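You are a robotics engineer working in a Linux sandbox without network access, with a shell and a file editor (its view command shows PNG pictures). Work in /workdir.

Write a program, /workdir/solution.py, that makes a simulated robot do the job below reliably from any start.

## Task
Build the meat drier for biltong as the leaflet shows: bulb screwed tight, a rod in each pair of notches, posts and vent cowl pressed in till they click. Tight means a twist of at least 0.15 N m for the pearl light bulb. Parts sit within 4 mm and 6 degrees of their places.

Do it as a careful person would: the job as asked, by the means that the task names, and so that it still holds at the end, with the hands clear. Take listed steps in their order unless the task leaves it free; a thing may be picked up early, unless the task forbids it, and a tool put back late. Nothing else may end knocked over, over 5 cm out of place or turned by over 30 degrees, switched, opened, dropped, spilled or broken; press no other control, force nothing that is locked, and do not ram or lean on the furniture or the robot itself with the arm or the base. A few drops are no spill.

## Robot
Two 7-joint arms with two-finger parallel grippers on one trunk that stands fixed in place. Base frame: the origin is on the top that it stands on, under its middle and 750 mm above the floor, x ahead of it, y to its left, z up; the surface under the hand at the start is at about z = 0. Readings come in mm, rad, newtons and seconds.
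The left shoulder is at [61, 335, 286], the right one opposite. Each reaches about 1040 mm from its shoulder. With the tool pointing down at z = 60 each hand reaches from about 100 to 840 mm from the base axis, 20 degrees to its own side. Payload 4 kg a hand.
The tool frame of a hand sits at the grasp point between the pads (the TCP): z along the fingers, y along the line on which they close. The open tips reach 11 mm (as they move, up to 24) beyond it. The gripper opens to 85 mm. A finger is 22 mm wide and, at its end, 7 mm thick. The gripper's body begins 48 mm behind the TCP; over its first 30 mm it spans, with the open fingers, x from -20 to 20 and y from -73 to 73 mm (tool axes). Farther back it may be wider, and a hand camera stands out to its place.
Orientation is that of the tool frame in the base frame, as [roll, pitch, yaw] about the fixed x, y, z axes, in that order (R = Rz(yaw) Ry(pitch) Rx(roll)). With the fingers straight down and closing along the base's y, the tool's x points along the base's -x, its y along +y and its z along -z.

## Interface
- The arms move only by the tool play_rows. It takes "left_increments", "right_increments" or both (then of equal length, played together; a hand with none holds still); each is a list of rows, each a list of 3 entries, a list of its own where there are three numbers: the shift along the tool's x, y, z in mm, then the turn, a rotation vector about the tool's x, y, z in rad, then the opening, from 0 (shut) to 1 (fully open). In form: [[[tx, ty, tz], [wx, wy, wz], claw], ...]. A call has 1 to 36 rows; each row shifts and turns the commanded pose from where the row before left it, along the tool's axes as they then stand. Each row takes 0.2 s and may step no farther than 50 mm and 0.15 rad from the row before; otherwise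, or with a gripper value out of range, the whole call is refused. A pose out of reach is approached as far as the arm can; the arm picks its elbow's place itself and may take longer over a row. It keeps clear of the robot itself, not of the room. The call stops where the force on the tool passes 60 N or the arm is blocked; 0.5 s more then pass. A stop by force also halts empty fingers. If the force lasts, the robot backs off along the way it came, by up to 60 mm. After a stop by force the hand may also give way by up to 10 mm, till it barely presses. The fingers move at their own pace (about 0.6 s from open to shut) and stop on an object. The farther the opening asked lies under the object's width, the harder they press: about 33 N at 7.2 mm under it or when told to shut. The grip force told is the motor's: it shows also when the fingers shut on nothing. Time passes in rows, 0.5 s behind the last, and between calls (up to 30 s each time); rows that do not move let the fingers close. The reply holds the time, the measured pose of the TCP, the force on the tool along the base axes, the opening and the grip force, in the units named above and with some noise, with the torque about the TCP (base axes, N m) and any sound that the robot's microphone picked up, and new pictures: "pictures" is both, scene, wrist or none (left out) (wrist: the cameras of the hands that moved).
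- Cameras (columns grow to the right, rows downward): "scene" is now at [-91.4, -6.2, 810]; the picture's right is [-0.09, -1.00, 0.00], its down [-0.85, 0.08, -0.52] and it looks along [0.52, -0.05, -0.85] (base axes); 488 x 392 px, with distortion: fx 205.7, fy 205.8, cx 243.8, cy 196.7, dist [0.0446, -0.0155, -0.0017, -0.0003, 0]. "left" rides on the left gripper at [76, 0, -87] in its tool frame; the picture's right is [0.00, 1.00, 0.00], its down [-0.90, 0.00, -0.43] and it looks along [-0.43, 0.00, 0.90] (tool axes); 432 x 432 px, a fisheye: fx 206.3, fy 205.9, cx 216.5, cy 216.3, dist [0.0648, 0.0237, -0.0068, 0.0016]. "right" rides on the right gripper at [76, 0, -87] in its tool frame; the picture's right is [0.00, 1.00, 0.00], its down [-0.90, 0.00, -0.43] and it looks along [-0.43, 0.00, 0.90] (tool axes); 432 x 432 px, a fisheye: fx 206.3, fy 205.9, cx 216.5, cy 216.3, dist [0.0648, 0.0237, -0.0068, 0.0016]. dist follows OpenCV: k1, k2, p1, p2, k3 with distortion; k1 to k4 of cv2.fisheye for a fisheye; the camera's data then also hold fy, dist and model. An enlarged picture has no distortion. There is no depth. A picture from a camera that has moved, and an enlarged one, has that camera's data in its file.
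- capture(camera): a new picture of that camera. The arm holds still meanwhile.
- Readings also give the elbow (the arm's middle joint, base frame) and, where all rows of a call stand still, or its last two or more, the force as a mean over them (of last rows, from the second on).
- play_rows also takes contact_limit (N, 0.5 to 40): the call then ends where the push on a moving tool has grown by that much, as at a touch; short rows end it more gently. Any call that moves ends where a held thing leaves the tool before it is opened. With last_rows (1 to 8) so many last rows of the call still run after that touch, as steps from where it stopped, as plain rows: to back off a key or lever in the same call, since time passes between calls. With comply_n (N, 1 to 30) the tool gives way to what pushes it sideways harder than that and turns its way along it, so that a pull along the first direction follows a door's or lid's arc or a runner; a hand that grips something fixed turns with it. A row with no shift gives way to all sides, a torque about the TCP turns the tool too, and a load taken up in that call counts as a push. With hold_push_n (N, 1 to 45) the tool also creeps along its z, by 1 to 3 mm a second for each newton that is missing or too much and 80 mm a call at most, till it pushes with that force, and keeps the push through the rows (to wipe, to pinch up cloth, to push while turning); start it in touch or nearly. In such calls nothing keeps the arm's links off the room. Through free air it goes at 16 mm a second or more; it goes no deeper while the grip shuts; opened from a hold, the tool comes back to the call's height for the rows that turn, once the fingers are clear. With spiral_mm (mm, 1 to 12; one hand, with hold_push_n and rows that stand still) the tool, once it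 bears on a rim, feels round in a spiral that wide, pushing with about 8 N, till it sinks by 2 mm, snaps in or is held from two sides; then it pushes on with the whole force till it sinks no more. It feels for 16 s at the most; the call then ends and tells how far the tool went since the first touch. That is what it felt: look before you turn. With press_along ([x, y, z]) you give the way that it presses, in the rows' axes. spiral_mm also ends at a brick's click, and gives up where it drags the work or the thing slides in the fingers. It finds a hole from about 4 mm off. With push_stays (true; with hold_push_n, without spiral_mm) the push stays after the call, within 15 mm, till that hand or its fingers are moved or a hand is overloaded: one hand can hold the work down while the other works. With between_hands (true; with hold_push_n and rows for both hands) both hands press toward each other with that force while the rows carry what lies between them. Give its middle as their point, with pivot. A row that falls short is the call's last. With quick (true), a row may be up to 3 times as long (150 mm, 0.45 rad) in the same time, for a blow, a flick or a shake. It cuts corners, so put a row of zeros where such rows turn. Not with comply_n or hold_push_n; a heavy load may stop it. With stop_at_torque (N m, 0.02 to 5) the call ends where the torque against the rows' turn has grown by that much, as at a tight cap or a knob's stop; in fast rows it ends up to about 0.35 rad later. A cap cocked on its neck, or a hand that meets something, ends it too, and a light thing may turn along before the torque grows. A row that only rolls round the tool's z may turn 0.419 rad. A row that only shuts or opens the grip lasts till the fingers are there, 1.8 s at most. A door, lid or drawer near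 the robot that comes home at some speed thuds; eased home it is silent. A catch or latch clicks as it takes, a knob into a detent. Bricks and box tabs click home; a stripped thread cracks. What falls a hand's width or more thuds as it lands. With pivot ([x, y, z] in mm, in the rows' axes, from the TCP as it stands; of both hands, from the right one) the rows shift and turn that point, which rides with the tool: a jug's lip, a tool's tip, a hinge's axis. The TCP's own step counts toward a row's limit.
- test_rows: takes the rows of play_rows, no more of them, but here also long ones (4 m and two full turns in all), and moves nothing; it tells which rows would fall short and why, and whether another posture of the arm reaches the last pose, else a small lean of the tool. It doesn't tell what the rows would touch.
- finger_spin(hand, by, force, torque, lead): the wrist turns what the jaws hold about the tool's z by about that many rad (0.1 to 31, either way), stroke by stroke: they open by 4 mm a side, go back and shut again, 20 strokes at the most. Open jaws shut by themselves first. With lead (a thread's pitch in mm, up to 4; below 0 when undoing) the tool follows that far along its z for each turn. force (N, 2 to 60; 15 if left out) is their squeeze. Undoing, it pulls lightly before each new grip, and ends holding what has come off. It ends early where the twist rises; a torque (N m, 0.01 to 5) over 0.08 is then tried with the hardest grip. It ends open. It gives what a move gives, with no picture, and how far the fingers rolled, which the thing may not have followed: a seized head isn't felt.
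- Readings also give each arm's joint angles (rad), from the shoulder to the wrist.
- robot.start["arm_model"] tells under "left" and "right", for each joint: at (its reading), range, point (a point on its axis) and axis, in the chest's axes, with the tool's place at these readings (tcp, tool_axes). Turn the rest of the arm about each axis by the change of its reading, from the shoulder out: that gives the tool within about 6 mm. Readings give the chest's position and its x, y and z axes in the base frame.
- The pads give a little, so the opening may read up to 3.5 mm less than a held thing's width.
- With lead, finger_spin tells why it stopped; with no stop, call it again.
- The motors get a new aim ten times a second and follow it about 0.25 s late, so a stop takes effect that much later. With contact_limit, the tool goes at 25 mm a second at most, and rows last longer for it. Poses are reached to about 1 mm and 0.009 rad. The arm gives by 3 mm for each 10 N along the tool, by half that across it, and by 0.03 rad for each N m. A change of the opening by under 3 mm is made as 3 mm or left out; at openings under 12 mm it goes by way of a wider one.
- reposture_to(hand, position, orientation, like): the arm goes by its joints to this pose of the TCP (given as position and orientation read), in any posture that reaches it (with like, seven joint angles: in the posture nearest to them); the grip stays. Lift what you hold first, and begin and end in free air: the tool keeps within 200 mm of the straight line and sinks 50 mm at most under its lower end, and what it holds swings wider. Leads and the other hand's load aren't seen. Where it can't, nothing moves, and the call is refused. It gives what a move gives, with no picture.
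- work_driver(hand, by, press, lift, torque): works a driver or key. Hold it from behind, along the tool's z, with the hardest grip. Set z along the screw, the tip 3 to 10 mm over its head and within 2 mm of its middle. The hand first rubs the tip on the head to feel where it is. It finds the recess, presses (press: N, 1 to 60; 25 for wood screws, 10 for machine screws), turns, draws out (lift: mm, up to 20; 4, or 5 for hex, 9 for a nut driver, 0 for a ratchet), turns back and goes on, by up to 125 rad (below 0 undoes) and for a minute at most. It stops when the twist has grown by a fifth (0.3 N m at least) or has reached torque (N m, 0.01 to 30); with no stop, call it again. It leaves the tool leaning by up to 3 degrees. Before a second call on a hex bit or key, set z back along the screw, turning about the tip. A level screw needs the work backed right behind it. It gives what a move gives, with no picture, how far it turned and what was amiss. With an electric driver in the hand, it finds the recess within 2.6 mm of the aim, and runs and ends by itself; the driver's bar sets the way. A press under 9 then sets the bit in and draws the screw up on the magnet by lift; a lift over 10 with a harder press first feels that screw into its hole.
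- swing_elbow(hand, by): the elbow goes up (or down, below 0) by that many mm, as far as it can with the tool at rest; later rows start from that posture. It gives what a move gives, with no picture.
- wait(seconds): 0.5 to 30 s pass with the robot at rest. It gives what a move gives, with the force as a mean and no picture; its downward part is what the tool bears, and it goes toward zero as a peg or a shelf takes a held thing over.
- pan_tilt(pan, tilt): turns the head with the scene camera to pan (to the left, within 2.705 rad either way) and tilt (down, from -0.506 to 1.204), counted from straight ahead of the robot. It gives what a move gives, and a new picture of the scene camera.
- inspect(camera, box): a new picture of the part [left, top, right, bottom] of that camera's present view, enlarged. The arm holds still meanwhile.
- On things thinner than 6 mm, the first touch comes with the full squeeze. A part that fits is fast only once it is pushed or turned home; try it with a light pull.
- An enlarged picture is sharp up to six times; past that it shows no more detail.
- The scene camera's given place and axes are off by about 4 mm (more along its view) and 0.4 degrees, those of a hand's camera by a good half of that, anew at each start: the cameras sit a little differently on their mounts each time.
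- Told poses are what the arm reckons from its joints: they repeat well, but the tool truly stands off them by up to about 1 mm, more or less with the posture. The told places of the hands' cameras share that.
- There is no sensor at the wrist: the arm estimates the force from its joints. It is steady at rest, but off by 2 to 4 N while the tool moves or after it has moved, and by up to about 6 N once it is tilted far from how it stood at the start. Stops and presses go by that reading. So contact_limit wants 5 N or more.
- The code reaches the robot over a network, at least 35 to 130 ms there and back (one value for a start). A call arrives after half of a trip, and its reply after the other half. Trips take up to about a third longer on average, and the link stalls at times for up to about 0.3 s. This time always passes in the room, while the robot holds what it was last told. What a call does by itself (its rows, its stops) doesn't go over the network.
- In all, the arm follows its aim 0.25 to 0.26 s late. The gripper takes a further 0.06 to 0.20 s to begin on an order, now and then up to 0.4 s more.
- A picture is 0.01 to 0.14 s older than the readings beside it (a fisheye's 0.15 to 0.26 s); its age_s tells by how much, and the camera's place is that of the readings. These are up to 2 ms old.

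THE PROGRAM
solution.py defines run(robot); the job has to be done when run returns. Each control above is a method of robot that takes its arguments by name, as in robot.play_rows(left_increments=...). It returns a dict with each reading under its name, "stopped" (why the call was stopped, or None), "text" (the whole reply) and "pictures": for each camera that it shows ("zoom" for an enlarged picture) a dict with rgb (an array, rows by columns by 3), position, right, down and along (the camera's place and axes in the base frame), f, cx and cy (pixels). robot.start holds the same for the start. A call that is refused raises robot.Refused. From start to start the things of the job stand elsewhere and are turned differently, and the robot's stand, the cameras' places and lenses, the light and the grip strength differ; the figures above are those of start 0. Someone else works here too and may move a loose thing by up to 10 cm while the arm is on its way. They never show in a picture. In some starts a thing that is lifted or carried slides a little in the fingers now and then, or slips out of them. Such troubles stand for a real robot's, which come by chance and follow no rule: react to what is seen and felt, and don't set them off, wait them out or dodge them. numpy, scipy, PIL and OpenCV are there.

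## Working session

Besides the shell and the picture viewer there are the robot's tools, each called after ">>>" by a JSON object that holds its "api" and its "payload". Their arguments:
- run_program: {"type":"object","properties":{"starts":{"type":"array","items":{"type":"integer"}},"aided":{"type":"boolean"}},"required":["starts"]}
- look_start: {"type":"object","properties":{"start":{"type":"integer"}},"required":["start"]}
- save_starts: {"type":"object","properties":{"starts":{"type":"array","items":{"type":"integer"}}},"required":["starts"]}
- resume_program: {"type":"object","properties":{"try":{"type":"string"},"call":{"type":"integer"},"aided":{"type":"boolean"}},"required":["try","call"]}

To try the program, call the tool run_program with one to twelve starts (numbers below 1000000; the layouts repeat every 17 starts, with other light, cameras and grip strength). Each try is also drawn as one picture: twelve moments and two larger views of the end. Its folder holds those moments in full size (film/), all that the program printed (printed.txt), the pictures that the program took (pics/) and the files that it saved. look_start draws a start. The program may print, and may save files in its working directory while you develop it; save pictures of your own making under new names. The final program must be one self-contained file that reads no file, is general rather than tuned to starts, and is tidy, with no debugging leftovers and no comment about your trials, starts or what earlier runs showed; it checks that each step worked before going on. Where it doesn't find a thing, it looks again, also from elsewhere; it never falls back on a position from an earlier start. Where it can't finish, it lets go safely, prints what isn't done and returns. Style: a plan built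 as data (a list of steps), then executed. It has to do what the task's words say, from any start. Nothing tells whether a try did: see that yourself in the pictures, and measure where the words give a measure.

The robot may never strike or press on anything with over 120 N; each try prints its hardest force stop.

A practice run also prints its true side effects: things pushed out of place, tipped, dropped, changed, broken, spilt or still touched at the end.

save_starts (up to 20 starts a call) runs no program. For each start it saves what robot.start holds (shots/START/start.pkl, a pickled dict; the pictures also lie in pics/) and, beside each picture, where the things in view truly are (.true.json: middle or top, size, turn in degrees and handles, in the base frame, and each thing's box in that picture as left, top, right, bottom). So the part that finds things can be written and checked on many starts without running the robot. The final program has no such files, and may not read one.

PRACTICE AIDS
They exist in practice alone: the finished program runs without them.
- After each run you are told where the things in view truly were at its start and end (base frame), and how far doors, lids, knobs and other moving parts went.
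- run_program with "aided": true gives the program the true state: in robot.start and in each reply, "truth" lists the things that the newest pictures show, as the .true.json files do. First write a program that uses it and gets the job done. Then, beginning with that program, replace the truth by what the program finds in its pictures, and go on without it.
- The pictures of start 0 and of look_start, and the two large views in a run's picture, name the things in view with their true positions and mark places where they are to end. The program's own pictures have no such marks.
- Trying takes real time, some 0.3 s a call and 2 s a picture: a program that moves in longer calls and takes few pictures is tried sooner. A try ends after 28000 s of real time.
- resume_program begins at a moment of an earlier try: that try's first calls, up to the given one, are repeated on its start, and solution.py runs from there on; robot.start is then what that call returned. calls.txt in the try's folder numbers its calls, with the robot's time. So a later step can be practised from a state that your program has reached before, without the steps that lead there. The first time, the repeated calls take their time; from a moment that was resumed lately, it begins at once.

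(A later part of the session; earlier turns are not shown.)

```bash
cd /workdir; wc src/*; cat src/a_core.py src/b_shapes.py
```

```text
  283  1515 11896 src/a_core.py
  371  2646 19807 src/b_shapes.py
  121   924  6740 src/c_kinds.py
  116   795  6690 src/d_relief.py
   56   329  3030 src/e_mover.py
  244  1697 14539 src/f_seeker.py
  364  2226 19714 src/g_builder.py
   30   182  1540 src/h_plan.py
 1585 10314 83956 total
"""Builds the biltong drier with the right arm. Lengths are in mm, angles in degrees, poses are 4 x 4 matrices."""
import itertools
from contextlib import suppress
from dataclasses import dataclass, field
from functools import cache

import cv2
import numpy as np
from scipy import ndimage, sparse
from scipy.sparse.csgraph import dijkstra
from scipy.spatial.transform import Rotation

X, Y, Z = np.eye(3)


class Trouble(Exception):
    """Something did not go as planned; the step is tried anew from what is seen."""


class Lost(Exception):
    """The job can't go on."""


# ---------------------------------------------------------------- geometry

def unit(v):
    return v / np.maximum(np.linalg.norm(v, axis=-1, keepdims=True), 1e-9)


def frame(position=(0, 0, 0), rotation=np.eye(3)):
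    pose = np.eye(4)
    pose[:3, :3], pose[:3, 3] = rotation, position
    return pose


def shift(x=0., y=0., z=0.):
    return frame((x, y, z))


def turn(vector):
    """The turn about a vector by its length in degrees."""
    return frame(rotation=Rotation.from_rotvec(np.radians(vector)).as_matrix())


def inverse(pose):
    return frame(-pose[:3, :3].T @ pose[:3, 3], pose[:3, :3].T)


def apply(pose, points):
    return np.asarray(points) @ pose[:3, :3].T + pose[:3, 3]


def turn_of(pose):
    return np.degrees(Rotation.from_matrix(pose[:3, :3]).as_rotvec())


def nudged(pose, by):
    """The pose shifted by by[:3] and turned by by[3:], both in its own axes."""
    return pose @ frame(by[:3], turn(by[3:])[:3, :3])


def moved(pose, by):
    return frame(pose[:3, 3] + by, pose[:3, :3])


def angle(a, b):
    return np.degrees(np.arccos(np.clip(unit(a) @ unit(b), -1, 1)))


def swing(a, b):
    """The shortest turn from direction a to direction b, as a vector."""
    return unit(np.cross(a, b)) * angle(a, b)


def heading(pose):
    return np.degrees(np.arctan2(pose[1, 0], pose[0, 0]))


def upright(position, yaw=0.):
    return moved(turn(Z * yaw), position)


def hand_pose(position, yaw, lean=(0, 0, 0)):
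    """Fingers down, turned by yaw about the vertical and then leant by a level turn."""
    return moved(turn(lean) @ turn(Z * yaw) @ turn(Y * 180), position)


def spread(low, high, step):
    """Evenly spaced values from low to high, no more than a step apart."""
    return np.linspace(low, high, int(np.ceil((high - low) / step)) + 1)


def lattice(*axes):
    return np.stack(np.meshgrid(*axes, indexing='ij'), -1).reshape(-1, len(axes)).astype(float)


# ---------------------------------------------------------------- pictures

class Picture:
    """A picture and its camera. mount corrects the camera's told pose; boxes are what may hide things in it."""

    def __init__(self, data, mount=np.zeros(6), arm_boxes=()):
        self.data, self.mount = data, mount
        self.arm_boxes = self.boxes = list(arm_boxes)
        self.rgb = data['rgb'].astype(np.float32)
        axes = Rotation.from_matrix(np.column_stack([data['right'], data['down'], data['along']]))
        self.told = frame(data['position'], axes.as_matrix())
        self.size = np.array(self.rgb.shape[1::-1])
        self.tones = np.sqrt(self.rgb + 8)
        self.maps = {}

    @property
    def pose(self):
        return nudged(self.told, self.mount)

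    @property
    def eye(self):
        return self.pose[:3, 3]

    def project(self, points):
        return self.pixels(apply(inverse(self.pose), points))

    def pixels(self, points):
        """The pixels of points that are given in the camera's own axes."""
        data, k = self.data, self.data.get('dist')
        x, y, z = np.moveaxis(points, -1, 0)
        if data.get('model') == 'fisheye':
            r = np.hypot(x, y) + 1e-9
            t = np.minimum(np.arctan2(r, z), 1.5)
            scale = t * (1 + t * t * (k[0] + t * t * (k[1] + t * t * (k[2] + t * t * k[3])))) / r
            a, b = x * scale, y * scale
        else:
            z = np.maximum(z, 1e-3)
            a, b = np.clip(x / z, -2, 2), np.clip(y / z, -2, 2)
            if k is not None:
                r = a * a + b * b
                scale = 1 + r * (k[0] + r * (k[1] + r * k[4]))
                a, b = (a * scale + 2 * k[2] * a * b + k[3] * (r + 2 * a * a),
                        b * scale + 2 * k[3] * a * b + k[2] * (r + 2 * b * b))
        return np.stack([data['f'] * a + data['cx'], data.get('fy', data['f']) * b + data['cy']], -1)

    def shows(self, points):
        """Which points lie inside the picture and behind none of the boxes."""
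        local = apply(inverse(self.pose), points)
        pixels = self.pixels(local)
        seen = (local[:, 2] > 5) & np.all((pixels > 3) & (pixels < self.size - 4), axis=1)
        if self.data.get('model') == 'fisheye':
            seen &= np.linalg.norm(pixels - self.size / 2, axis=1) < .53 * self.size[0]
        if self.boxes:
            poses, halves = (np.array(column) for column in zip(*self.boxes))
            start = (self.eye - poses[:, None, :3, 3]) @ poses[:, :3, :3]
            rays = (points - self.eye) @ poses[:, :3, :3] + 1e-9
            ends = (-halves[:, None] - start) / rays, (halves[:, None] - start) / rays
            enter, leave = np.minimum(*ends).max(2), np.maximum(*ends).min(2)
            seen &= ~((enter < leave) & (enter > 0) & (enter < 1)).any(0)
        return seen

    def scale(self, point):
        """Pixels per mm at a point."""
        steps = self.project(point + np.eye(3)) - self.project(point)
        return np.linalg.det(steps.T @ steps) ** .25

    def edges(self, blur):
        """For each pixel, how clearly an edge runs there; the phase is twice the angle of its normal."""
        level = round(2 * np.log2(np.clip(blur / .7, 1, 32)))
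        if level not in self.maps:
            blur = .7 * 2 ** (level / 2)
            fine = max(.7, blur / 2.5)
            smooth = cv2.GaussianBlur(self.tones, (0, 0), fine)
            slope = (cv2.Scharr(smooth, -1, 1, 0) + 1j * cv2.Scharr(smooth, -1, 0, 1)) * (fine / 32)
            doubled = (slope ** 2).sum(2) / ((abs(slope) ** 2).sum(2) + .15 ** 2)
            doubled = cv2.GaussianBlur(np.dstack([doubled.real, doubled.imag]), (0, 0), blur * .8)
            self.maps[level] = doubled[..., 0] + 1j * doubled[..., 1]
        return self.maps[level]

    def likeness(self, colour):
        """For each pixel, how well it matches one of COLOURS, from 0 to 1."""
        if colour not in self.maps:
            smooth = cv2.GaussianBlur(self.rgb, (0, 0), 1) + 4
            self.maps[colour] = np.clip(COLOURS[colour](*np.moveaxis(smooth, 2, 0)), 0, 1)
        return self.maps[colour]

    def at(self, image, pixels):
        column, row = np.moveaxis(np.clip(np.rint(pixels), 0, self.size - 1).astype(int), -1, 0)
        return image[row, column]


COLOURS = {
    'wood': lambda r, g, b: (r / b - 1.2) * 4,
    'brown': lambda r, g, b: np.minimum((r / g - 1.2) * 5, (150 - g) / 50),
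    'red': lambda r, g, b: np.minimum((r / g - 1.45) * 3, (b / g - .7) * 8),
    'pale': lambda r, g, b: np.minimum((.33 - abs(np.log(r / b) - .08)) * 8, (g - 45) / 50),
    'grey': lambda r, g, b: (.4 - abs(np.log(r / b))) * 6,
}


# ---------------------------------------------------------------- the arm

class Arm:
    """One arm: its measured pose, the commanded one (aim), one it has just passed (behind), what replies said."""

    def __init__(self, robot, side):
        self.robot, self.side, self.said = robot, side, ''
        self.read(robot.start)
        self.aim, self.behind, self.opening = self.pose, self.pose, min(self.width, 85)
        joints = np.array(robot.start['arm_model'][side]['point'])
        self.shoulder = robot.start['chest position'] + joints[1] @ np.array(robot.start['chest axes'])
        self.upper_arm, self.forearm = np.linalg.norm(joints[[3, 5]] - joints[[1, 3]], axis=1)
        self.hand_length = np.linalg.norm(robot.start['arm_model'][side]['tcp'] - joints[5])

    def read(self, reply):
        self.reply, self.said = reply, self.said + reply['text']
        axes = Rotation.from_euler('xyz', reply[self.side + '_orientation']).as_matrix()
        self.pose = frame(reply[self.side + '_position'], axes)
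        self.width = reply[self.side + '_grip_width']

    def call(self, control, **arguments):
        """Runs a control that moves this arm by itself, and takes up the pose where it ends."""
        self.read(getattr(self.robot, control)(hand=self.side, **arguments))
        self.aim = self.pose

    def reposture(self, pose):
        """Goes to a pose in free air by the joints, and ends with the elbow up."""
        bearing = self.bearing(self.wrist(pose))
        joints = np.radians((bearing, 20, 0, 80, 0, 85, self.split(pose)[0] - bearing + 170))
        self.call('reposture_to', position=pose[:3, 3].tolist(), like=joints.tolist(),
                  orientation=Rotation.from_matrix(pose[:3, :3]).as_euler('xyz').tolist())

    def wrist(self, pose):
        return pose[:3, 3] - self.hand_length * pose[:3, 2]

    def bearing(self, point):
        x, y, _ = point - self.shoulder
        return np.degrees(np.arctan2(y, x))

    def split(self, pose):
        """The yaw and lean of a hand pose; the yaw lies within the one turn that the wrist can make."""
        lean = swing(-Z, pose[:3, 2])
        lowest = self.bearing(self.wrist(pose)) - 345
        return (heading(turn(-lean) @ pose) - 180 - lowest) % 360 + lowest, lean

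    def elbow(self, pose):
        """Where the elbow is at a hand pose if it is kept up."""
        span = self.wrist(pose) - self.shoulder
        length = np.linalg.norm(span)
        along = min((self.upper_arm ** 2 - self.forearm ** 2 + length ** 2) / (2 * length), self.upper_arm)
        up = unit(Z - unit(span) * unit(span)[2])
        return self.shoulder + along * unit(span) + np.sqrt(self.upper_arm ** 2 - along ** 2) * up

    def spans(self, wrists):
        distance = np.linalg.norm(wrists - self.shoulder, axis=-1)
        return (distance > 300) & (distance < self.upper_arm + self.forearm - 15)

    def reaches(self, pose):
        wrist = self.wrist(pose)
        return (self.spans(wrist) and 15 < angle(wrist - self.elbow(pose), pose[:3, 2]) < 109
                and -310 < self.split(pose)[0] - self.bearing(wrist) < -20)

    def between(self, start, end, step, arc):
        """The poses on the straight way from start to end, at most a step and an arc apart."""
        (yaw0, lean0), (yaw1, lean1) = self.split(start), self.split(end)
        way = end[:3, 3] - start[:3, 3]
        count = max(np.linalg.norm(way) / step, (abs(yaw1 - yaw0) + np.linalg.norm(lean1 - lean0)) / arc, 1)
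        return [hand_pose(start[:3, 3] + way * t, yaw0 + (yaw1 - yaw0) * t, lean0 + (lean1 - lean0) * t)
                for t in spread(0, 1, 1 / count)[1:]]

    def go(self, *goals, step=35, arc=7, opening=None, rest=0, **options):
        """Moves through the goals and rests for some rows; returns why the move was stopped, if it was."""
        self.opening = self.opening if opening is None else opening
        poses = [self.aim]
        for goal in goals:
            poses += self.between(poses[-1], goal, step, arc)
        poses += [poses[-1]] * rest
        steps = [inverse(a) @ b for a, b in zip(poses, poses[1:])]
        rows = [[s[:3, 3].tolist(), np.radians(turn_of(s)).tolist(), self.opening / 85] for s in steps]
        for first in range(0, len(rows), 36):
            self.read(self.robot.play_rows(**{self.side + '_increments': rows[first:first + 36]}, **options))
            if self.reply['stopped']:
                break
        reached = np.argmin([np.linalg.norm(pose[:3, 3] - self.pose[:3, 3]) for pose in poses])
        self.behind, lag = poses[max(reached - 2, 0)], inverse(self.pose) @ poses[-1]
        self.aim = nudged(self.pose, np.r_[np.clip(lag[:3, 3], -.8, .8), np.clip(turn_of(lag), -.4, .4)])
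        return self.reply['stopped']
# ---------------------------------------------------------------- shapes

def block(low, high, step=4):
    """Points on the faces of a box."""
    points = lattice(*(spread(a, b, step) if b > a else [a] for a, b in zip(low, high)))
    return points[np.any(np.isclose(points, low) | np.isclose(points, high), axis=1)]


def corners(low, high):
    return lattice(*zip(low, high))


def circle(radius, z, count=32):
    t = np.arange(count) * 2 * np.pi / count
    return np.column_stack([radius * np.cos(t), radius * np.sin(t), np.full(count, z)])


def oblong(half_x, half_y, z, x=0, y=0):
    return np.array([[x + a * half_x, y + b * half_y, z] for a, b in ((1, 1), (-1, 1), (-1, -1), (1, -1))])


def lathe(profile, step=None):
    """Points on the surface that a profile of (radius, z) sweeps; with a step, filled in between."""
    profile = np.array(profile, float)
    if step:
        profile = np.vstack([a + (b - a) * spread(0, 1, step / np.linalg.norm(b - a))[:, None]
                             for a, b in zip(profile, profile[1:])])
    return np.vstack([circle(radius, z, 40) for radius, z in profile])


def pieces(starts, ends, step=8):
    """Lines cut into short pieces, as an array of (start, end)."""
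    counts = np.ceil(np.linalg.norm(ends - starts, axis=1) / step + 1e-6).astype(int)
    line = np.repeat(np.arange(len(counts)), counts)
    part = np.arange(len(line)) - np.repeat(np.cumsum(counts) - counts, counts)
    way = (ends - starts)[line] / counts[line, None]
    first = starts[line] + way * part[:, None]
    return np.stack([first, first + way], axis=1)


def mark(points, facing=Z, closed=True):
    """A line that shows from the side that it faces, as an array of (start, end, facing)."""
    points = np.array(points, float)
    cut = pieces(points, np.roll(points, -1, 0)) if closed else pieces(points[:-1], points[1:])
    return np.concatenate([cut, np.broadcast_to(facing, (len(cut), 1, 3))], axis=1)


class Shape:
    """What shows of a thing: the outline of its convex hulls, its marks, and the colour at some spots."""

    def __init__(self, hulls=(), marks=(), colour=None, spots=()):
        self.hulls, self.colour, self.spots = hulls, colour, np.array(spots, float)
        self.marks = np.concatenate(marks) if marks else np.zeros((0, 3, 3))
        points = np.vstack([*hulls, self.marks[:, 0]])
        self.middle = (points.min(0) + points.max(0)) / 2
        self.radius = np.linalg.norm(points - self.middle, axis=1).max()

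    def lines(self, eye):
        """The short pieces of edge that show from a point."""
        shown = [self.marks[np.einsum('ij,ij->i', eye - self.marks[:, 0], self.marks[:, 2]) >= 0, :2]]
        axes = turn(swing(Z, self.middle - eye + 1e-6))[:3, :3]

        def flat(points):
            local = (points - eye) @ axes
            return (1000 * local[:, :2] / np.maximum(local[:, 2:], 1)).astype(np.float32)
< truncated lines 358-395 >
...((half + 3.6, tip), (half + 3.6, tip - 38), 11, 3.6),
                                         ((half + 6, tip - 22), (half + 26, tip - 52), 13, 6),
                                         ((half + 26, tip - 47), elbow, 13, 6),
                                         ((half + 8, tip - 40), (14, -77), 19.5, 6.5)):
            boxes.append(link((side * a[0], a[1]), (side * b[0], b[1]), half_x, half_thick))
    return boxes


def finger_tip(width):
    """How far the finger tips reach beyond the TCP at an opening."""
    return np.sqrt(57.5 ** 2 - (width / 2 - 5.7) ** 2) - 33


@cache
def hand_points(width):
    boxes = hand_boxes(width) + [(shift(40, 0, -125), np.array([40, 20, 12]))]
    return np.vstack([apply(pose, block(-half, half, 7 if half[1] < 7 else 16)) for pose, half in boxes]
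                     + [circle(48, z, 16) for z in range(-140, -340, -25)])


# The board's and the base's frames lie in the middle of their top faces, the bulb's in the middle of its
# globe, the rod's in its middle, and those of all other parts in the middle of their undersides.
BOARD_HALF, BOARD_THICK = (440, 170), 12
STANDS = [(x, -125) for x in (230, 286, 342, 398)]
END_RACKS, PANE_RACKS = [(225, 60), (280, 60)], [(340, 60), (400, 60)]
CRADLES = [(0, y) for y in (-61, -103, -145)]
BLOCKS = ([(x, y, 16, 16, 24) for x, y in STANDS] + [(x + a, y, 4, 9, 18) for x, y in CRADLES for a in (-73, 73)]
          + [(x + a, y + side * b, 3, 12, 15) for racks, b in ((END_RACKS, 35.5), (PANE_RACKS, 56))
             for x, y in racks for a in (-5, 5) for side in (-1, 1)])
BASE_HALF, BASE_THICK = (112, 82), 28
HOLES = [(x, y) for x in (-90, 90) for y in (-60, 60)]
HOLE_DEPTH, POST_LENGTH, PANEL_HEIGHT, NOTCH_DEPTH = 18, 218, 198, 24
LID_LEVEL = 191.5
NOTCHES = (-30, 0, 30)
GLOBE = [(22.5 * np.sin(t), 22.5 * np.cos(t)) for t in np.radians(np.arange(0, 181, 12))]
GLASS = GLOBE[:11] + [(13.2, -24)]
CAP = [(13, -24), (13, -42), (7, -47.5)]
GUARD = [(28.3, 0), (28.3, 86), (27.2, 89.5), (0, 94)]
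COWL_HEAD = [(27.5, 9), (28, 24), (25.8, 27.1), (19.5, 29.7), (10, 31.5), (0, 32)]
COWL_STEM = [(19, 0), (20.5, 9)]


def checker(z, x=0, y=0):
    """The pattern on a post's top."""
    return [mark(oblong(4, 4, z, x, y))] + [mark(oblong(2.55, 2.55, z, x + a, y + b))
                                            for a in (-6.55, 6.55) for b in (-6.55, 6.55)]


def plate_marks(low, high):
    """The edges of the base or the lid."""
    top, bottom = oblong(*BASE_HALF, high), oblong(*BASE_HALF, low)
    return [mark(top)] + [mark(bottom[[k - 1, k]], side, False) for k, side in enumerate((X, Y, -X, -Y))]


def panel_marks(half, notches):
    top = [(half, PANEL_HEIGHT)]
    for x in notches[::-1]:
        side = [(8.5, PANEL_HEIGHT), (4.5, PANEL_HEIGHT - 7), (4.5, PANEL_HEIGHT - NOTCH_DEPTH)]
        top += [(x + a, z) for a, z in side] + [(x - a, z) for a, z in side[::-1]]
    top += [(-half, PANEL_HEIGHT)]
    marks = []
    for y in (-1.5, 1.5):
        marks.append(mark([(x, y, z) for x, z in top + [(-half, 8), (3 - half, 0), (half - 3, 0), (half, 8)]], Y * y))
        for x in (-half, half):
            marks.append(mark([(x, y, 8), (x, y, PANEL_HEIGHT)], X * x, closed=False))
    return marks + [mark(oblong((a - b) / 2, 1.5, za, (a + b) / 2)) for (a, za), (b, zb) in zip(top, top[1:]) if za == zb]


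BOARD = Shape(marks=[mark(oblong(*BOARD_HALF, 0))])
LEAFLET_CORNERS = np.array([(-210, -75, 4), (210, -75, 4), (210, 76, 265), (-210, 76, 265)])
LEAFLET = Shape(marks=[mark(LEAFLET_CORNERS, np.zeros(3))], colour='pale',
                spots=[(x, -75 + 151 * t, 4 + 261 * t) for x in (-205, -70, 70, 205) for t in (.02, .5, .98)])
HOLDER_MARKS = [mark(circle(19.1, 28)), mark(circle(14.7, 28))]
HOLDER = Shape(marks=HOLDER_MARKS, colour='pale', spots=circle(16.7, 28, 8))
BASE = Shape(marks=plate_marks(-BASE_THICK, 0) + [mark(oblong(10.55, 10.55, 0, x, y)) for x, y in HOLES],
             colour='wood', spots=oblong(60, 55, 0))
BASE_AND_HOLDER = Shape(marks=[BASE.marks] + HOLDER_MARKS)
FRAME = Shape(marks=[m for x, y in HOLES for m in checker(POST_LENGTH - HOLE_DEPTH, x, y)])
RING = Shape(marks=[mark(circle(20.3, 14.5)), mark(circle(15, 14.5))], colour='wood', spots=circle(17.6, 14.5, 8))
BALL = Shape([lathe(GLOBE)], colour='pale', spots=np.vstack([circle(14, 0, 8), [(0, 0, 0)]]))
BULB = Shape([lathe(GLASS), lathe(CAP)], colour='pale', spots=circle(12, 0, 6))
GUARD_SHAPE = Shape([lathe(GUARD)], [mark(circle(27.2, 89.5))], 'grey', circle(14, 92, 6))
GROOVES = [mark([(x, 10, 30), (x, 10, 205)], Y, False) @ turn(Z * yaw)[:3, :3] for x in (-2, 2) for yaw in (0, 90, 180, 270)]
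POST = Shape([corners((-10, -10, 0), (10, 10, POST_LENGTH - 5))], checker(POST_LENGTH) + GROOVES)
VENT_MARKS = [mark(oblong(35, 25, y, 0, 48)[:, (0, 2, 1)], Y * y) for y in (-1.5, 1.5)]
END_PANEL = Shape(marks=panel_marks(55, NOTCHES) + VENT_MARKS, colour='pale',
                  spots=[(x, 0, PANEL_HEIGHT - 3) for x in (-46, -15, 15, 46)])
PANE = Shape(marks=panel_marks(85, ()))
ROD = Shape([lathe([(4, -102), (4, 102)])], [mark(circle(4, z, 12), np.zeros(3)) for z in (-102, 102) * 3],
            'brown', Z * spread(-98, 98, 28)[:, None])
COLLAR_MARKS = [mark(circle(27, 33)), mark(circle(21.5, 33))]
COLLAR = Shape(marks=COLLAR_MARKS, colour='wood', spots=circle(40, 20, 8))
LID = Shape(marks=COLLAR_MARKS + plate_marks(0, 16.6), colour='wood', spots=oblong(95, 65, 16.6))
TOP = Shape(marks=[LID.marks + np.array([[1], [1], [0]]) * Z * LID_LEVEL])
COWL = Shape([lathe(COWL_HEAD), lathe(COWL_STEM)], [mark(circle(28, 24))], 'red', circle(17, 24, 8))


# ---------------------------------------------------------------- matching shapes to pictures

def rate(shape, pose, pictures, blur, turns=None, shifts=np.zeros((1, 3)), count=100):
    """How well a shape matches the pictures, from about 0 to 1, after each of some small turns and shifts."""
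    total, weight, hue = 0, 25, 0
    for picture in pictures:
        sample = shape.sample(picture, pose, count)
        if sample is None:
            continue
        points, normals, length = sample

        def pixels(local):
            world = apply(pose, local)
            return picture.project((world if turns is None else world @ turns.transpose(0, 2, 1)) + shifts[:, None])

        edges = picture.edges(blur * picture.scale(apply(pose, points.mean(0))))
        match = (picture.at(edges, pixels(points)) * (normals @ (1, -1j)) ** 2).real.mean(1)
        if shape.colour:
            spots = shape.spots[picture.shows(apply(pose, shape.spots))]
            if len(spots):
                match *= .3 + .7 * picture.at(picture.likeness(shape.colour), pixels(spots)).mean(1)
        share = min(length, 100 + length / 4)
        total, weight = total + match * share, weight + share
    return total / weight + np.zeros(len(shifts))


def quality(shape, pose, pictures, blur=.5):
    return rate(shape, pose, pictures, blur, count=200)[0]


def evidence(shape, pose, pictures):
    """How much speaks for a shape being at the height of a pose, by those of its edges that tell heights apart."""
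    total = 0
    for picture in pictures:
        sample = shape.sample(picture, pose, 300)
        if sample is not None:
            points, normals, length = apply(pose, sample[0]), *sample[1:]
            pixels, scale = picture.project(points), picture.scale(apply(pose, sample[0]).mean(0))
            shifts = ((picture.project(points + Z) - pixels) * normals).sum(1) / scale
            match = (picture.at(picture.edges(.5 * scale), pixels) * (normals @ (1, -1j)) ** 2).real
            total += (np.minimum((shifts / .4) ** 2, 1) * (match - .15)).mean() * length
    return total


def narrow(shape, pose, pictures, doubt, pivot=None, rounds=8, finest=.4):
    """The best pose near a guess, by a random search that narrows down.

    doubt holds the likely shifts and turns along the axes of pivot (by default level, at the shape's middle)."""
    pivot = frame(apply(pose, shape.middle)) if pivot is None else pivot
    random, doubt, strayed = np.random.default_rng(0), np.array(doubt, float), np.zeros(6)
    axes, root = pivot[:3, :3], np.diag(doubt)
    for _ in range(rounds):
        steps = random.standard_normal((300, 6)) @ root
        steps[0] = 0
        turns = Rotation.from_rotvec(np.radians(steps[:, 3:]) @ axes.T).as_matrix()
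        shifts = pivot[:3, 3] + steps[:, :3] @ axes.T - turns @ pivot[:3, 3]
        sizes = np.sort(steps.std(0) * np.r_[1, 1, 1, [shape.radius / 80] * 3])
        scores = rate(shape, pose, pictures, np.clip(sizes[-2] / 2, finest, 4), turns, shifts, 80)
        order = np.argsort(.005 * (((strayed + steps) / (doubt + 1e-3)) ** 2).sum(1) - scores)
        best = order[0]
        change, strayed = frame(shifts[best], turns[best]), strayed + steps[best]
        pose, pivot = change @ pose, frame(apply(change, pivot[:3, 3]), axes)
        near = steps[order[:25]] - steps[best]
        values, vectors = np.linalg.eigh(.5 * near.T @ near / len(near) + .1 * root.T @ root)
        root = (vectors * np.sqrt(np.maximum(values, 0))).T
    return pose


def trace(picture, pixels, normals, reach):
    """The offset along each normal to the clearest edge nearby, and that edge's weight."""
    offsets = np.arange(-np.ceil(reach) - 2, np.ceil(reach) + 2.1, .5)
    tangents = normals @ np.array([[0., -1], [1, 0]])
    profile = 0
    for along in (-3, -1.5, 0, 1.5, 3):
        at = ((pixels + along * tangents)[:, None] + offsets[:, None] * normals[:, None]).astype(np.float32)
        profile = profile + cv2.remap(picture.tones, at[..., 0], at[..., 1], cv2.INTER_LINEAR) / 5
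    slope = np.linalg.norm(ndimage.gaussian_filter1d(profile, 1.6, axis=1, order=1), axis=2) * 2
    peaks = (slope[:, 1:-1] > slope[:, :-2]) & (slope[:, 1:-1] >= slope[:, 2:])
    merit = peaks * slope[:, 1:-1] / (slope[:, 1:-1] + .25) * np.exp(-(offsets[1:-1] / reach) ** 2)
    row, best = np.arange(len(pixels)), merit.argmax(1) + 1
    before, peak, after = (slope[row, best + i] for i in (-1, 0, 1))
    fraction = np.clip((after - before) / (2 * (2 * peak - before - after) + 1e-9), -.5, .5)
    return offsets[best] + fraction / 2, peaks[row, best - 1] * peak ** 2 / (peak ** 2 + .15 ** 2)


def solve(shape, pictures, arrange, doubt, reach):
    """Least squares on traced edges. arrange(values) sets things up and gives the shape's pose."""
    doubt = np.array(doubt, float)
    values = np.zeros(len(doubt))
    for near in (reach, reach * .7, reach * .5, reach * .35, reach * .25):
        pose, found = arrange(values * doubt), []
        for picture in pictures:
            sample = shape.sample(picture, pose, 250)
            if sample is not None:
                points, normals, length = sample
                pixels = picture.project(apply(pose, points))
                wide = np.clip(near * picture.scale(apply(pose, points.mean(0))), 1.5, 20)
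                offsets, weights = trace(picture, pixels, normals, wide)
                found.append((picture, points, normals, pixels + normals * offsets[:, None],
                              weights * min(1, length / 1500), wide / 2.5))
        if not found:
            break

        def misses(trial):
            placed = arrange(trial * doubt)
            return np.concatenate([((picture.project(apply(placed, points)) - pixels) * normals).sum(1)
                                   for picture, points, normals, pixels, _, _ in found])

        miss = misses(values)
        slopes = np.column_stack([(misses(values + step) - miss) / 1e-3 for step in np.eye(len(doubt)) * 1e-3])
        weights = np.concatenate([f[4] for f in found])
        widths = np.concatenate([np.full(len(f[4]), f[5]) for f in found])
        step = np.zeros(len(doubt))
        for _ in range(6):
            trust = slopes.T * (weights / (1 + ((miss + slopes @ step) / widths) ** 2) / 4)
            step = -np.linalg.solve(trust @ slopes + np.eye(len(doubt)), trust @ miss + values)
        values = values + step
    return arrange(values * doubt)


def polish(shape, pose, pictures, doubt, pivot=None, reach=1.5):
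    pivot = frame(apply(pose, shape.middle)) if pivot is None else pivot
    return solve(shape, pictures, lambda by: nudged(pivot, by) @ inverse(pivot) @ pose, doubt, reach)


def locate(shape, pose, pictures, doubt, pivot=None):
    """The pose of a shape near a guess, and how well it matches there."""
    pose = polish(shape, narrow(shape, pose, pictures, doubt, pivot), pictures, doubt, pivot)
    return pose, quality(shape, pose, pictures)


def scan(shape, pictures, places, attitudes, keep, apart, blur=2.5):
    """The best matching poses, some way apart, among all places (n x 3) and attitudes (poses at the origin)."""
    _, tiles = np.unique(places[:, :2] // 90, axis=0, return_inverse=True)
    scores = np.zeros((len(places), len(attitudes)))
    for tile in range(tiles.max() + 1):
        inside = tiles.ravel() == tile
        middle = places[inside].mean(0)
        for index, attitude in enumerate(attitudes):
            pose = moved(attitude, middle)
            aim = apply(pose, shape.middle)
            near = sorted((p for p in pictures if p.shows(aim[None])[0]), key=lambda p: -p.scale(aim))[:4]
            if near:
                scores[inside, index] = rate(shape, pose, near, blur, shifts=places[inside] - middle, count=50)
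    best, found = scores.max(1), []
    while len(found) < keep and best.max() > 0:
        index = best.argmax()
        found.append(moved(attitudes[scores[index].argmax()], places[index]))
        best[np.linalg.norm(places[:, :2] - places[index, :2], axis=1) < apart] = 0
    return found


def board_in(pictures):
    """The pose of the big blue board and how well it matches; the first picture shows the whole table."""
    picture, cell = pictures[0], 15
    smooth = cv2.GaussianBlur(picture.rgb, (0, 0), 1) + 4
    blueness = np.log(smooth[..., 2] / smooth[..., 0])
    steps = np.arange(-1100, 1100, cell)
    size = tuple(2 * half // cell | 1 for half in BOARD_HALF)
    best = {cast: (-np.inf, None) for cast in (.15, .05, -.05, -.15)}
    for yaw in range(0, 180, 3):
        points = apply(upright(Z * BOARD_THICK, yaw), lattice(steps, steps, [0]))
        behind_mast = (points[:, 0] < 60) & (abs(points[:, 1]) < 130)
        near = picture.shows(points) & ~behind_mast & (np.linalg.norm(points, axis=1) < 1100)
        for cast in best:
            blue = np.clip((picture.at(blueness, picture.project(points)) - cast) / .1, 0, 1) * near
            blue = blue.reshape(len(steps), -1)
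            score = 1.5 * ndimage.uniform_filter(blue, size) - ndimage.uniform_filter(blue, np.add(size, 6))
            if score.max() > best[cast][0]:
                best[cast] = score.max(), upright(points[score.argmax()], yaw)
    found = [locate(BOARD, pose, pictures, (15, 15, 0, 0, 0, 2)) for _, pose in best.values()]
    return max(found, key=lambda f: f[1])
```

```bash
cd /workdir; sed -n 70,115p src/b_shapes.py; cat src/c_kinds.py src/d_relief.py src/e_mover.py
```

```text
            for other in (flat(r) for r in rims if r is not rim):
                cut = cut[[cv2.pointPolygonTest(other, p, False) < 0 for p in flat(cut.mean(1)).tolist()]]
            shown.append(cut)
        return np.concatenate(shown)

    def sample(self, picture, pose, count):
        """Points spread evenly along the edges in a picture, their normals there, and the length shown in px."""
        cut = self.lines(apply(inverse(pose), picture.eye))
        cut = cut[picture.shows(apply(pose, cut.mean(1)))]
        run = np.diff(picture.project(apply(pose, cut)), axis=1)[:, 0]
        length = np.linalg.norm(run, axis=1)
        total = length.sum()
        if total < 12:
            return None
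        along = (np.arange(count) + .5) * total / count
        index = np.searchsorted(np.cumsum(length), along)
        part = 1 - (np.cumsum(length)[index] - along) / length[index]
        points = cut[index, 0] + (cut[index, 1] - cut[index, 0]) * part[:, None]
        return points, unit(run[index]) @ np.array([[0., 1], [-1, 0]]), total


def hand_boxes(width):
    """The hand at an opening, as boxes (pose, half sizes) in the tool frame."""
    def link(a, b, half_x, half_thick):
        (ya, za), (yb, zb) = a, b
        pose = moved(turn(X * np.degrees(np.arctan2(ya - yb, zb - za))), (0, (ya + yb) / 2, (za + zb) / 2))
        return pose, np.array([half_x, half_thick, np.hypot(ya - yb, za - zb) / 2])

    half, tip = width / 2, finger_tip(width)
    elbow = np.interp(width, (0, 40, 85), (56, 62, 63)), np.interp(width, (0, 40, 85), (-61, -73, -87))
    boxes = [(shift(0, 0, -63), np.array([20, 30, 15])), (shift(0, 0, -108), np.array([37, 42, 32])),
             (shift(76, 0, -100) @ turn(Y * -25), np.array([18, 20, 14]))]
    for side in (1, -1):
        for a, b, half_x, half_thick in (((half + 3.6, tip), (half + 3.6, tip - 38), 11, 3.6),
                                         ((half + 6, tip - 22), (half + 26, tip - 52), 13, 6),
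                                         ((half + 26, tip - 47), elbow, 13, 6),
                                         ((half + 8, tip - 40), (14, -77), 19.5, 6.5)):
            boxes.append(link((side * a[0], a[1]), (side * b[0], b[1]), half_x, half_thick))
    return boxes


def finger_tip(width):
    """How far the finger tips reach beyond the TCP at an opening."""
    return np.sqrt(57.5 ** 2 - (width / 2 - 5.7) ** 2) - 33


# ---------------------------------------------------------------- the things on the table

@dataclass(eq=False)
class Kind:
    """What is known of a kind of thing, in its own frame."""
    name: str
    shape: Shape
    body: np.ndarray            # points all over it
    sure: float                 # the quality of match from which it counts as seen
    solid: tuple = None         # the corners of a box inside it that hides what is behind
    token: Shape = None         # a bit of it that looks the same however it is turned on the table
    rests: list = field(default_factory=lambda: [np.eye(4)])    # its poses when it rests on a level top
    alike: list = field(default_factory=lambda: [np.eye(4)])    # the turns that leave it the same
    grasps: list = ()           # tool poses that hold it, the best first; that one also serves to press or screw it
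    width: float = 0            # its width between the fingers
    gap: float = 0              # how far the fingers open round it

    @property
    def round(self):
        return len(self.alike) > 4


@dataclass(eq=False)
class Thing:
    kind: Kind
    pose: np.ndarray
    seat: np.ndarray = None     # its pose in the base's frame once it is built in
    hidden: bool = False        # whether the hand's camera has missed it just before a grasp at this place

    @property
    def middle(self):
        return apply(self.pose, self.kind.shape.middle)


def grasp(centre, back, pitch=0., roll=0.):
    """The tool's pose with the pads round a centre that lies some way ahead of the TCP."""
    return shift(*centre) @ turn(Z * roll) @ turn(Y * (180 + pitch)) @ shift(0, 0, -back)


def both_ways(step, most):
    return [side * value for value in np.arange(step, most + 1, step) for side in (1, -1)]


def turns(count):
    return [turn(Z * 360 * k / count) for k in range(count)]


def tipped(degrees, height):
    return shift(0, 0, height) @ turn(Y * degrees)


def slab(half_x, half_y, low, high, x=0, y=0):
    return block((x - half_x, y - half_y, low), (x + half_x, y + half_y, high), 3)


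def revolved(profile):
    """Points all over the surface that a profile sweeps."""
    points = lathe(profile, 2.5)
    return np.vstack([points, apply(turn(Z * 4.5), points)])


def panel_kind(name, shape, half, sure, solid):
    return Kind(name, shape, slab(half, 1.5, 0, PANEL_HEIGHT), sure, solid, alike=turns(2), width=3, gap=18,
                rests=[turn(X * lean) for lean in (0, 7, 14, 22)],
                grasps=[grasp((0, 0, PANEL_HEIGHT - depth), 0) for depth in (33, 20, 5)])


BOARD_KIND = Kind('board', BOARD, np.vstack([slab(*BOARD_HALF, 0, 0)] + [slab(a, b, top, top, x, y)
                                                                         for x, y, a, b, top in BLOCKS]), .3)
LEAFLET_KIND = Kind('leaflet', LEAFLET, np.vstack([lattice(spread(-210, 210, 3), [y], [z]) for y, z in zip(
    np.r_[spread(-75, 76, 2.5), spread(76, 120, 2.5)], np.r_[spread(4, 265, 261 / 61), [265] * 19])]), .55)
RING_KIND = Kind('ring', RING, revolved([(20.3, 0), (20.3, 14.5), (15, 14.5)]), .6, token=RING, alike=turns(24))
BASE_KIND = Kind('base', BASE, np.vstack([slab(*BASE_HALF, 0, 0), revolved([(24, 0), (24, 10), (19, 28), (0, 28)])]),
                 .45, ((-110, -80, -28), (110, 80, -1)), HOLDER, [shift(0, 0, BASE_THICK)], turns(2))
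BULB_KIND = Kind('bulb', BULB, revolved(GLASS + CAP), .5, token=BALL, alike=turns(24), width=45, gap=60,
                 rests=[tipped(80, 22.5), tipped(0, 47.5)],
                 grasps=[grasp((0, 0, 0), 2)] + [grasp((0, 0, 0), back, pitch) @ turn(Z * twist) for back in (7, 14)
                                                 for twist in (0, 25, -25) for pitch in both_ways(12, 120)])
GUARD_KIND = Kind('guard', GUARD_SHAPE, revolved(GUARD), .45, ((-27, -27, 0), (27, 27, 91)), alike=turns(24),
                  width=56.6, gap=76, rests=[tipped(0, 0), tipped(90, 28.3)],
                  grasps=[grasp((0, 0, 78), 0)] + [grasp((0, 0, 70), 4, pitch) for pitch in both_ways(15, 90)])
POST_KIND = Kind('post', POST, slab(10, 10, 0, POST_LENGTH), .3, ((-9, -9, 0), (9, 9, 212)), alike=turns(4),
                 width=20, gap=40, rests=[tipped(0, 0), tipped(10, 2), tipped(20, 3), tipped(90, 10)],
                 grasps=[grasp((0, 0, POST_LENGTH - 42), 0)]
                 + [grasp((0, 0, POST_LENGTH - 45), 18, pitch) for pitch in (15, -15, 30, -30)]
                 + [grasp((0, 0, z), 24, -pitch) for z in (175, 145, 115) for pitch in (45, 52, 60, 70, 90)])
END_KIND = panel_kind('end panel', END_PANEL, 55, .3, ((-55, -1, 0), (55, 1, 174)))
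PANE_KIND = panel_kind('pane', PANE, 85, .15, None)
ROD_KIND = Kind('rod', ROD, revolved([(4, -102), (4, 102)])[::3], .35, width=8, gap=18, rests=[tipped(90, 4)],
                alike=[a @ b for a in turns(24) for b in (np.eye(4), turn(X * 180))],
                grasps=[grasp((0, 0, along), back, 90) for along in (0, 35, -35) for back in (13, 21.5)])
LID_KIND = Kind('lid', LID, np.vstack([slab(*BASE_HALF, 0, 16.6), revolved([(27, 17), (27, 33), (0, 33)])]), .45,
                ((-110, -80, 1), (110, 80, 15)), COLLAR, alike=turns(2), width=54, gap=74,
                grasps=[grasp((0, 0, 25), 13.5, pitch, roll) for pitch in (0, 10, -10) for roll in range(0, 180, 30)])
COWL_KIND = Kind('cowl', COWL, revolved(COWL_STEM + COWL_HEAD), .5, alike=turns(24), width=56, gap=76,
                 rests=[tipped(0, 0), tipped(25, 3)],
                 grasps=[grasp((0, 0, 15.5), 17)] + [grasp((0, 0, 15.5), 12, pitch) for pitch in both_ways(10, 60)])

# What the board's stands, racks and cradles are made to hold, in the board's frame.
STOCK = ([(POST_KIND, shift(*place)) for place in STANDS] + [(END_KIND, upright((*place, 0), 90)) for place in END_RACKS]
         + [(PANE_KIND, upright((*place, 0), 90)) for place in PANE_RACKS]
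         + [(ROD_KIND, shift(*place) @ tipped(90, 16)) for place in CRADLES])


def levelled(kind, pose):
    """The pose of a round thing that is tipped, rolled about its axis so that its y lies level."""
    if not kind.round or abs(pose[2, 2]) > .995:
        return pose
    y = unit(np.cross(Z, pose[:3, 2]))
    return frame(pose[:3, 3], np.column_stack([np.cross(y, pose[:3, 2]), y, pose[:3, 2]]))


def nearest_alike(kind, pose, other):
    """The pose that is the same as pose for this kind and the least turned from other."""
    return max((pose @ same for same in kind.alike), key=lambda p: np.trace(p[:3, :3].T @ other[:3, :3]))


def offset(kind, pose, goal):
    """How far a thing's middle is off a goal, as a vector, and by how much its axis is tipped."""
    goal = nearest_alike(kind, goal, pose)
    return apply(pose, kind.shape.middle) - apply(goal, kind.shape.middle), angle(pose[:3, 2], goal[:3, 2])
# ---------------------------------------------------------------- room to move

MAST = np.vstack([revolved([(0, z), (50, z)]) + X * -z / 9 for z in range(60, 800, 100)])


class Relief:
    """The height of everything on the table, on a grid, with things widened by each of some margins."""
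    CELL, CORNER, SIZE = 2, np.array([-700, -1400]), np.array([1100, 1300])
    MARGINS = {2: np.inf, 5: 3, 9: 1, 15: .3}       # with what it costs to come that near

    def __init__(self, things, least=0):
        points = np.vstack([MAST] + [apply(thing.pose, thing.kind.body) for thing in things])
        points = points[np.argsort(points[:, 2])]
        height = np.zeros(self.SIZE, np.float32)
        height[tuple(self.cells(points).T)] = points[:, 2]
        height = cv2.morphologyEx(np.maximum(height, least), cv2.MORPH_CLOSE, np.ones((3, 3)))
        self.grown = {margin: cv2.dilate(height, cv2.getStructuringElement(cv2.MORPH_ELLIPSE, (margin | 1,) * 2))
                      for margin in self.MARGINS}

    def cells(self, points):
        return np.clip(np.rint((points[..., :2] - self.CORNER) / self.CELL).astype(int), 0, self.SIZE - 1)

    def height(self, points, margin=2):
        return self.grown[margin][tuple(self.cells(points).T)]

    def gap(self, points, margin):
        """How far the points stay above everything."""
        return (points[:, 2] - self.height(points, margin)).min()

    def crowding(self, points):
        cells = tuple(self.cells(points).T)
        return next((cost for margin, cost in self.MARGINS.items()
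                     if (points[:, 2] - self.grown[margin][cells]).min() < 1.2), 0)

    def clearings(self, board, away):
        """The roomiest spots on the board, other than the one at a point."""
        places = apply(board, lattice(*(spread(40 - half, half - 40, 6) for half in BOARD_HALF), [0]))
        free = abs(self.grown[2] - board[2, 3]) < 2
        room = ndimage.distance_transform_edt(free)[tuple(self.cells(places).T)]
        spots = [away]
        for _ in range(3):
            room[np.linalg.norm((places - spots[-1])[:, :2], axis=1) < 50] = 0
            spots.append(places[room.argmax()])
        return spots[1:]

    def floor(self, cloud, first, count, margin):
        """How low the origin of a cloud of points can go, on a grid of four cells that begins at a point."""
        cloud = cloud[np.argsort(cloud[:, 2])]
        steps, lowest = np.unique(np.rint(cloud[:, :2] / (2 * self.CELL)).astype(int), axis=0, return_index=True)
        floor = np.full(count, -np.inf, np.float32)
        for (i, j), z in zip(2 * steps + self.cells(first), cloud[lowest, 2].tolist()):
            np.maximum(floor, self.grown[margin][i:i + 4 * count[0]:4, j:j + 4 * count[1]:4] - z, out=floor)
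        return floor


def route(arm, relief, board, cloud, goal, clearance, loaded):
    """The legs of a free way for a cloud of points in the tool frame, from where the arm is to a goal.

    A load is kept low and over the board. The hand turns at one place on the way. A leg ends after each climb."""
    step, ends, start = 4 * relief.CELL, (arm.aim, goal), arm.aim[:3, 3]
    margin, lowest = (9, -np.inf) if loaded else (15, min(start[2], goal[2, 3]))
    low = np.floor((np.minimum(start, goal[:3, 3]) - 180 - start)[:2] / step)
    count = (np.ceil((np.maximum(start, goal[:3, 3]) + 180 - start)[:2] / step) - low + 1).astype(int)
    places = lattice(*(start[k] + step * (low[k] + np.arange(count[k])) for k in (0, 1)), [0])
    attitudes = [p[:3, :3] for p in [arm.aim] + arm.between(arm.aim, goal, np.inf, 6)]
    clouds = cloud @ attitudes[0].T, cloud @ attitudes[-1].T, np.vstack([cloud @ a.T for a in attitudes])
    levels = np.maximum([relief.floor(c, places[0], count, margin) + clearance for c in clouds], lowest)

    outside = np.maximum(abs(apply(inverse(board), places)[:, :2]) - BOARD_HALF + 50, 0).max(1).reshape(count)
    prices = []
    for level, end in zip(levels, ends):
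        wrists = places + Z * level.reshape(-1, 1) + arm.wrist(end) - end[:3, 3]
        prices.append(1 + outside / 25 + (level - level.min()) / 25 + 200 * ~arm.spans(wrists).reshape(count)
                      + np.minimum(ndimage.maximum_filter(level, 5) - level, 60) / 30)
    prices, heights = np.ravel(prices), levels[:2].ravel()
    nodes = np.arange(prices.size).reshape(2, *count)
    pairs = [(nodes[:, 1:], nodes[:, :-1], step), (nodes[..., 1:], nodes[..., :-1], step),
             (nodes[:, 1:, 1:], nodes[:, :-1, :-1], step * 2 ** .5),
             (nodes[:, 1:, :-1], nodes[:, :-1, 1:], step * 2 ** .5), (nodes[0], nodes[1], 10)]
    weights = [(prices[a] + prices[b]) / 2 * (length + abs(heights[a] - heights[b]) / 2) for a, b, length in pairs]
    weights[-1] += 8 * (levels[2] - levels[:2].max(0))
    links = tuple(np.concatenate([pair[k].ravel() for pair in pairs]) for k in (0, 1))
    graph = sparse.csr_matrix((np.concatenate([w.ravel() for w in weights]), links), (prices.size,) * 2)
    first, last = (nodes[k][tuple((np.rint((end[:2, 3] - start[:2]) / step) - low).astype(int))]
                   for k, end in enumerate(ends))
    onward = dijkstra(graph, directed=False, indices=last, return_predecessors=True)[1]
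    path = [first]
    while path[-1] != last:
        path.append(onward[path[-1]])
    layers, spots = np.divmod(path, len(places))
    heights = heights[path]
    turning = np.flatnonzero(np.diff(layers))
    heights[turning] = heights[turning + 1] = levels[2].ravel()[spots[turning]]
    heights = np.maximum(heights[:-1], heights[1:])
    for index in np.flatnonzero(heights[3:] > heights[:-3] + 6)[::-1]:
        heights[index] = heights[index:index + 2].max()
    if not loaded:
        heights = np.minimum(np.maximum.accumulate(np.maximum(heights, start[2])),
                             np.maximum.accumulate(np.maximum(heights, goal[2, 3])[::-1])[::-1])

    legs, begin, z = [[]], 0, start[2]
    while begin < len(heights):
        end = begin + 1
        while end < len(heights) and layers[end + 1] == layers[end] == layers[begin] \
                and np.ptp(heights[begin:end + 1]) < 10:
            end += 1
        level = heights[begin:end].max()
        line = places[spots[begin:end + 1], None, :2].astype(np.float32)
        line = np.vstack([line[0], cv2.approxPolyDP(line, 4, False)[1:-1, 0], line[-1]])
        legs[-1].append(frame((*line[0], level), ends[layers[begin]][:3, :3]))
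        if level > z + 10:
            legs.append([])
        legs[-1] += [frame((*xy, level), ends[layers[end]][:3, :3]) for xy in line[1:]]
        begin, z = end, level
    legs[-1] += [frame((*goal[:2, 3], max(z, goal[2, 3])), goal[:3, :3]), goal]
    return legs
# ---------------------------------------------------------------- moving among the things

class Mover:
    """Moves the right hand, and what it holds, among the things that are known."""

    def __init__(self, robot):
        self.robot, self.arm = robot, Arm(robot, 'right')
        self.things, self.board, self.base = [], None, None
        self.unseen = 275           # the height up to which things may stand that have not been found yet
        self.held, self.grip, self.first_grip, self.grip_width, self.source = None, None, None, 0, None

    def get_ready(self):
        """Puts the left arm out of the way and the right one high, elbow up, beside the scene camera's view."""
        left = Arm(self.robot, 'left')
        for arm in (left, self.arm):
            arm.go(moved(arm.aim, Z * (390 - arm.aim[2, 3])))
        left.reposture(hand_pose((330, 520, 390), -20))
        self.arm.reposture(hand_pose((420, -250, 400), -135))

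    def relief(self, without=None):
        return Relief([thing for thing in self.things if thing not in (without, self.held)], self.unseen)

    def move(self, *goals, **options):
        """Moves through the goals; returns whether a touch ended the move."""
        stopped = self.arm.go(*goals, **options)
        if self.held:
            self.held.pose = self.arm.pose @ self.grip
            if self.arm.width < self.arm.opening + 1.2 or 'left the tool' in str(stopped):
                lost, self.held = self.held, None
                raise Trouble(f'the {lost.kind.name} slipped out of the fingers')
            if self.arm.width < self.grip_width - 1.5:
                self.grip_width = self.arm.width
                raise Trouble(f'the {self.held.kind.name} hangs by the finger tips')
        if stopped and not {'contact_limit', 'hold_push_n'} & set(options):
            raise Trouble(f'the arm was stopped: {stopped}')
        return bool(stopped)

    def travel(self, goal):
        """Takes the empty hand to a pose."""
        relief, cloud = self.relief(), hand_points(round(self.arm.opening))
        way = [goal]
        if any(relief.gap(apply(pose, cloud), 15) < 12 for pose in self.arm.between(self.arm.aim, goal, 12, 5)):
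            way = sum(route(self.arm, relief, self.board.pose, cloud, goal, 15, False), [])
        self.move(*way, step=40, arc=8, rest=4)
        if abs(self.arm.reply['right_joint angles'][2]) > 1 and goal[2, 3] > 380:
            with suppress(self.robot.Refused):
                self.arm.reposture(goal)
                self.move(rest=3)

    def room(self, relief, pose, opening):
        """What it costs to have the hand at a pose: infinite where it can't be."""
        if pose[2, 2] > -.25 or not self.arm.reaches(pose):
            return np.inf
        wrist, elbow = self.arm.wrist(pose), self.arm.elbow(pose)
        forearm = (wrist + spread(0, .8, .1)[:, None, None] * (elbow - wrist) + circle(40, -50, 8)).reshape(-1, 3)
        return relief.crowding(np.vstack([apply(pose, hand_points(round(opening))), forearm]))
```

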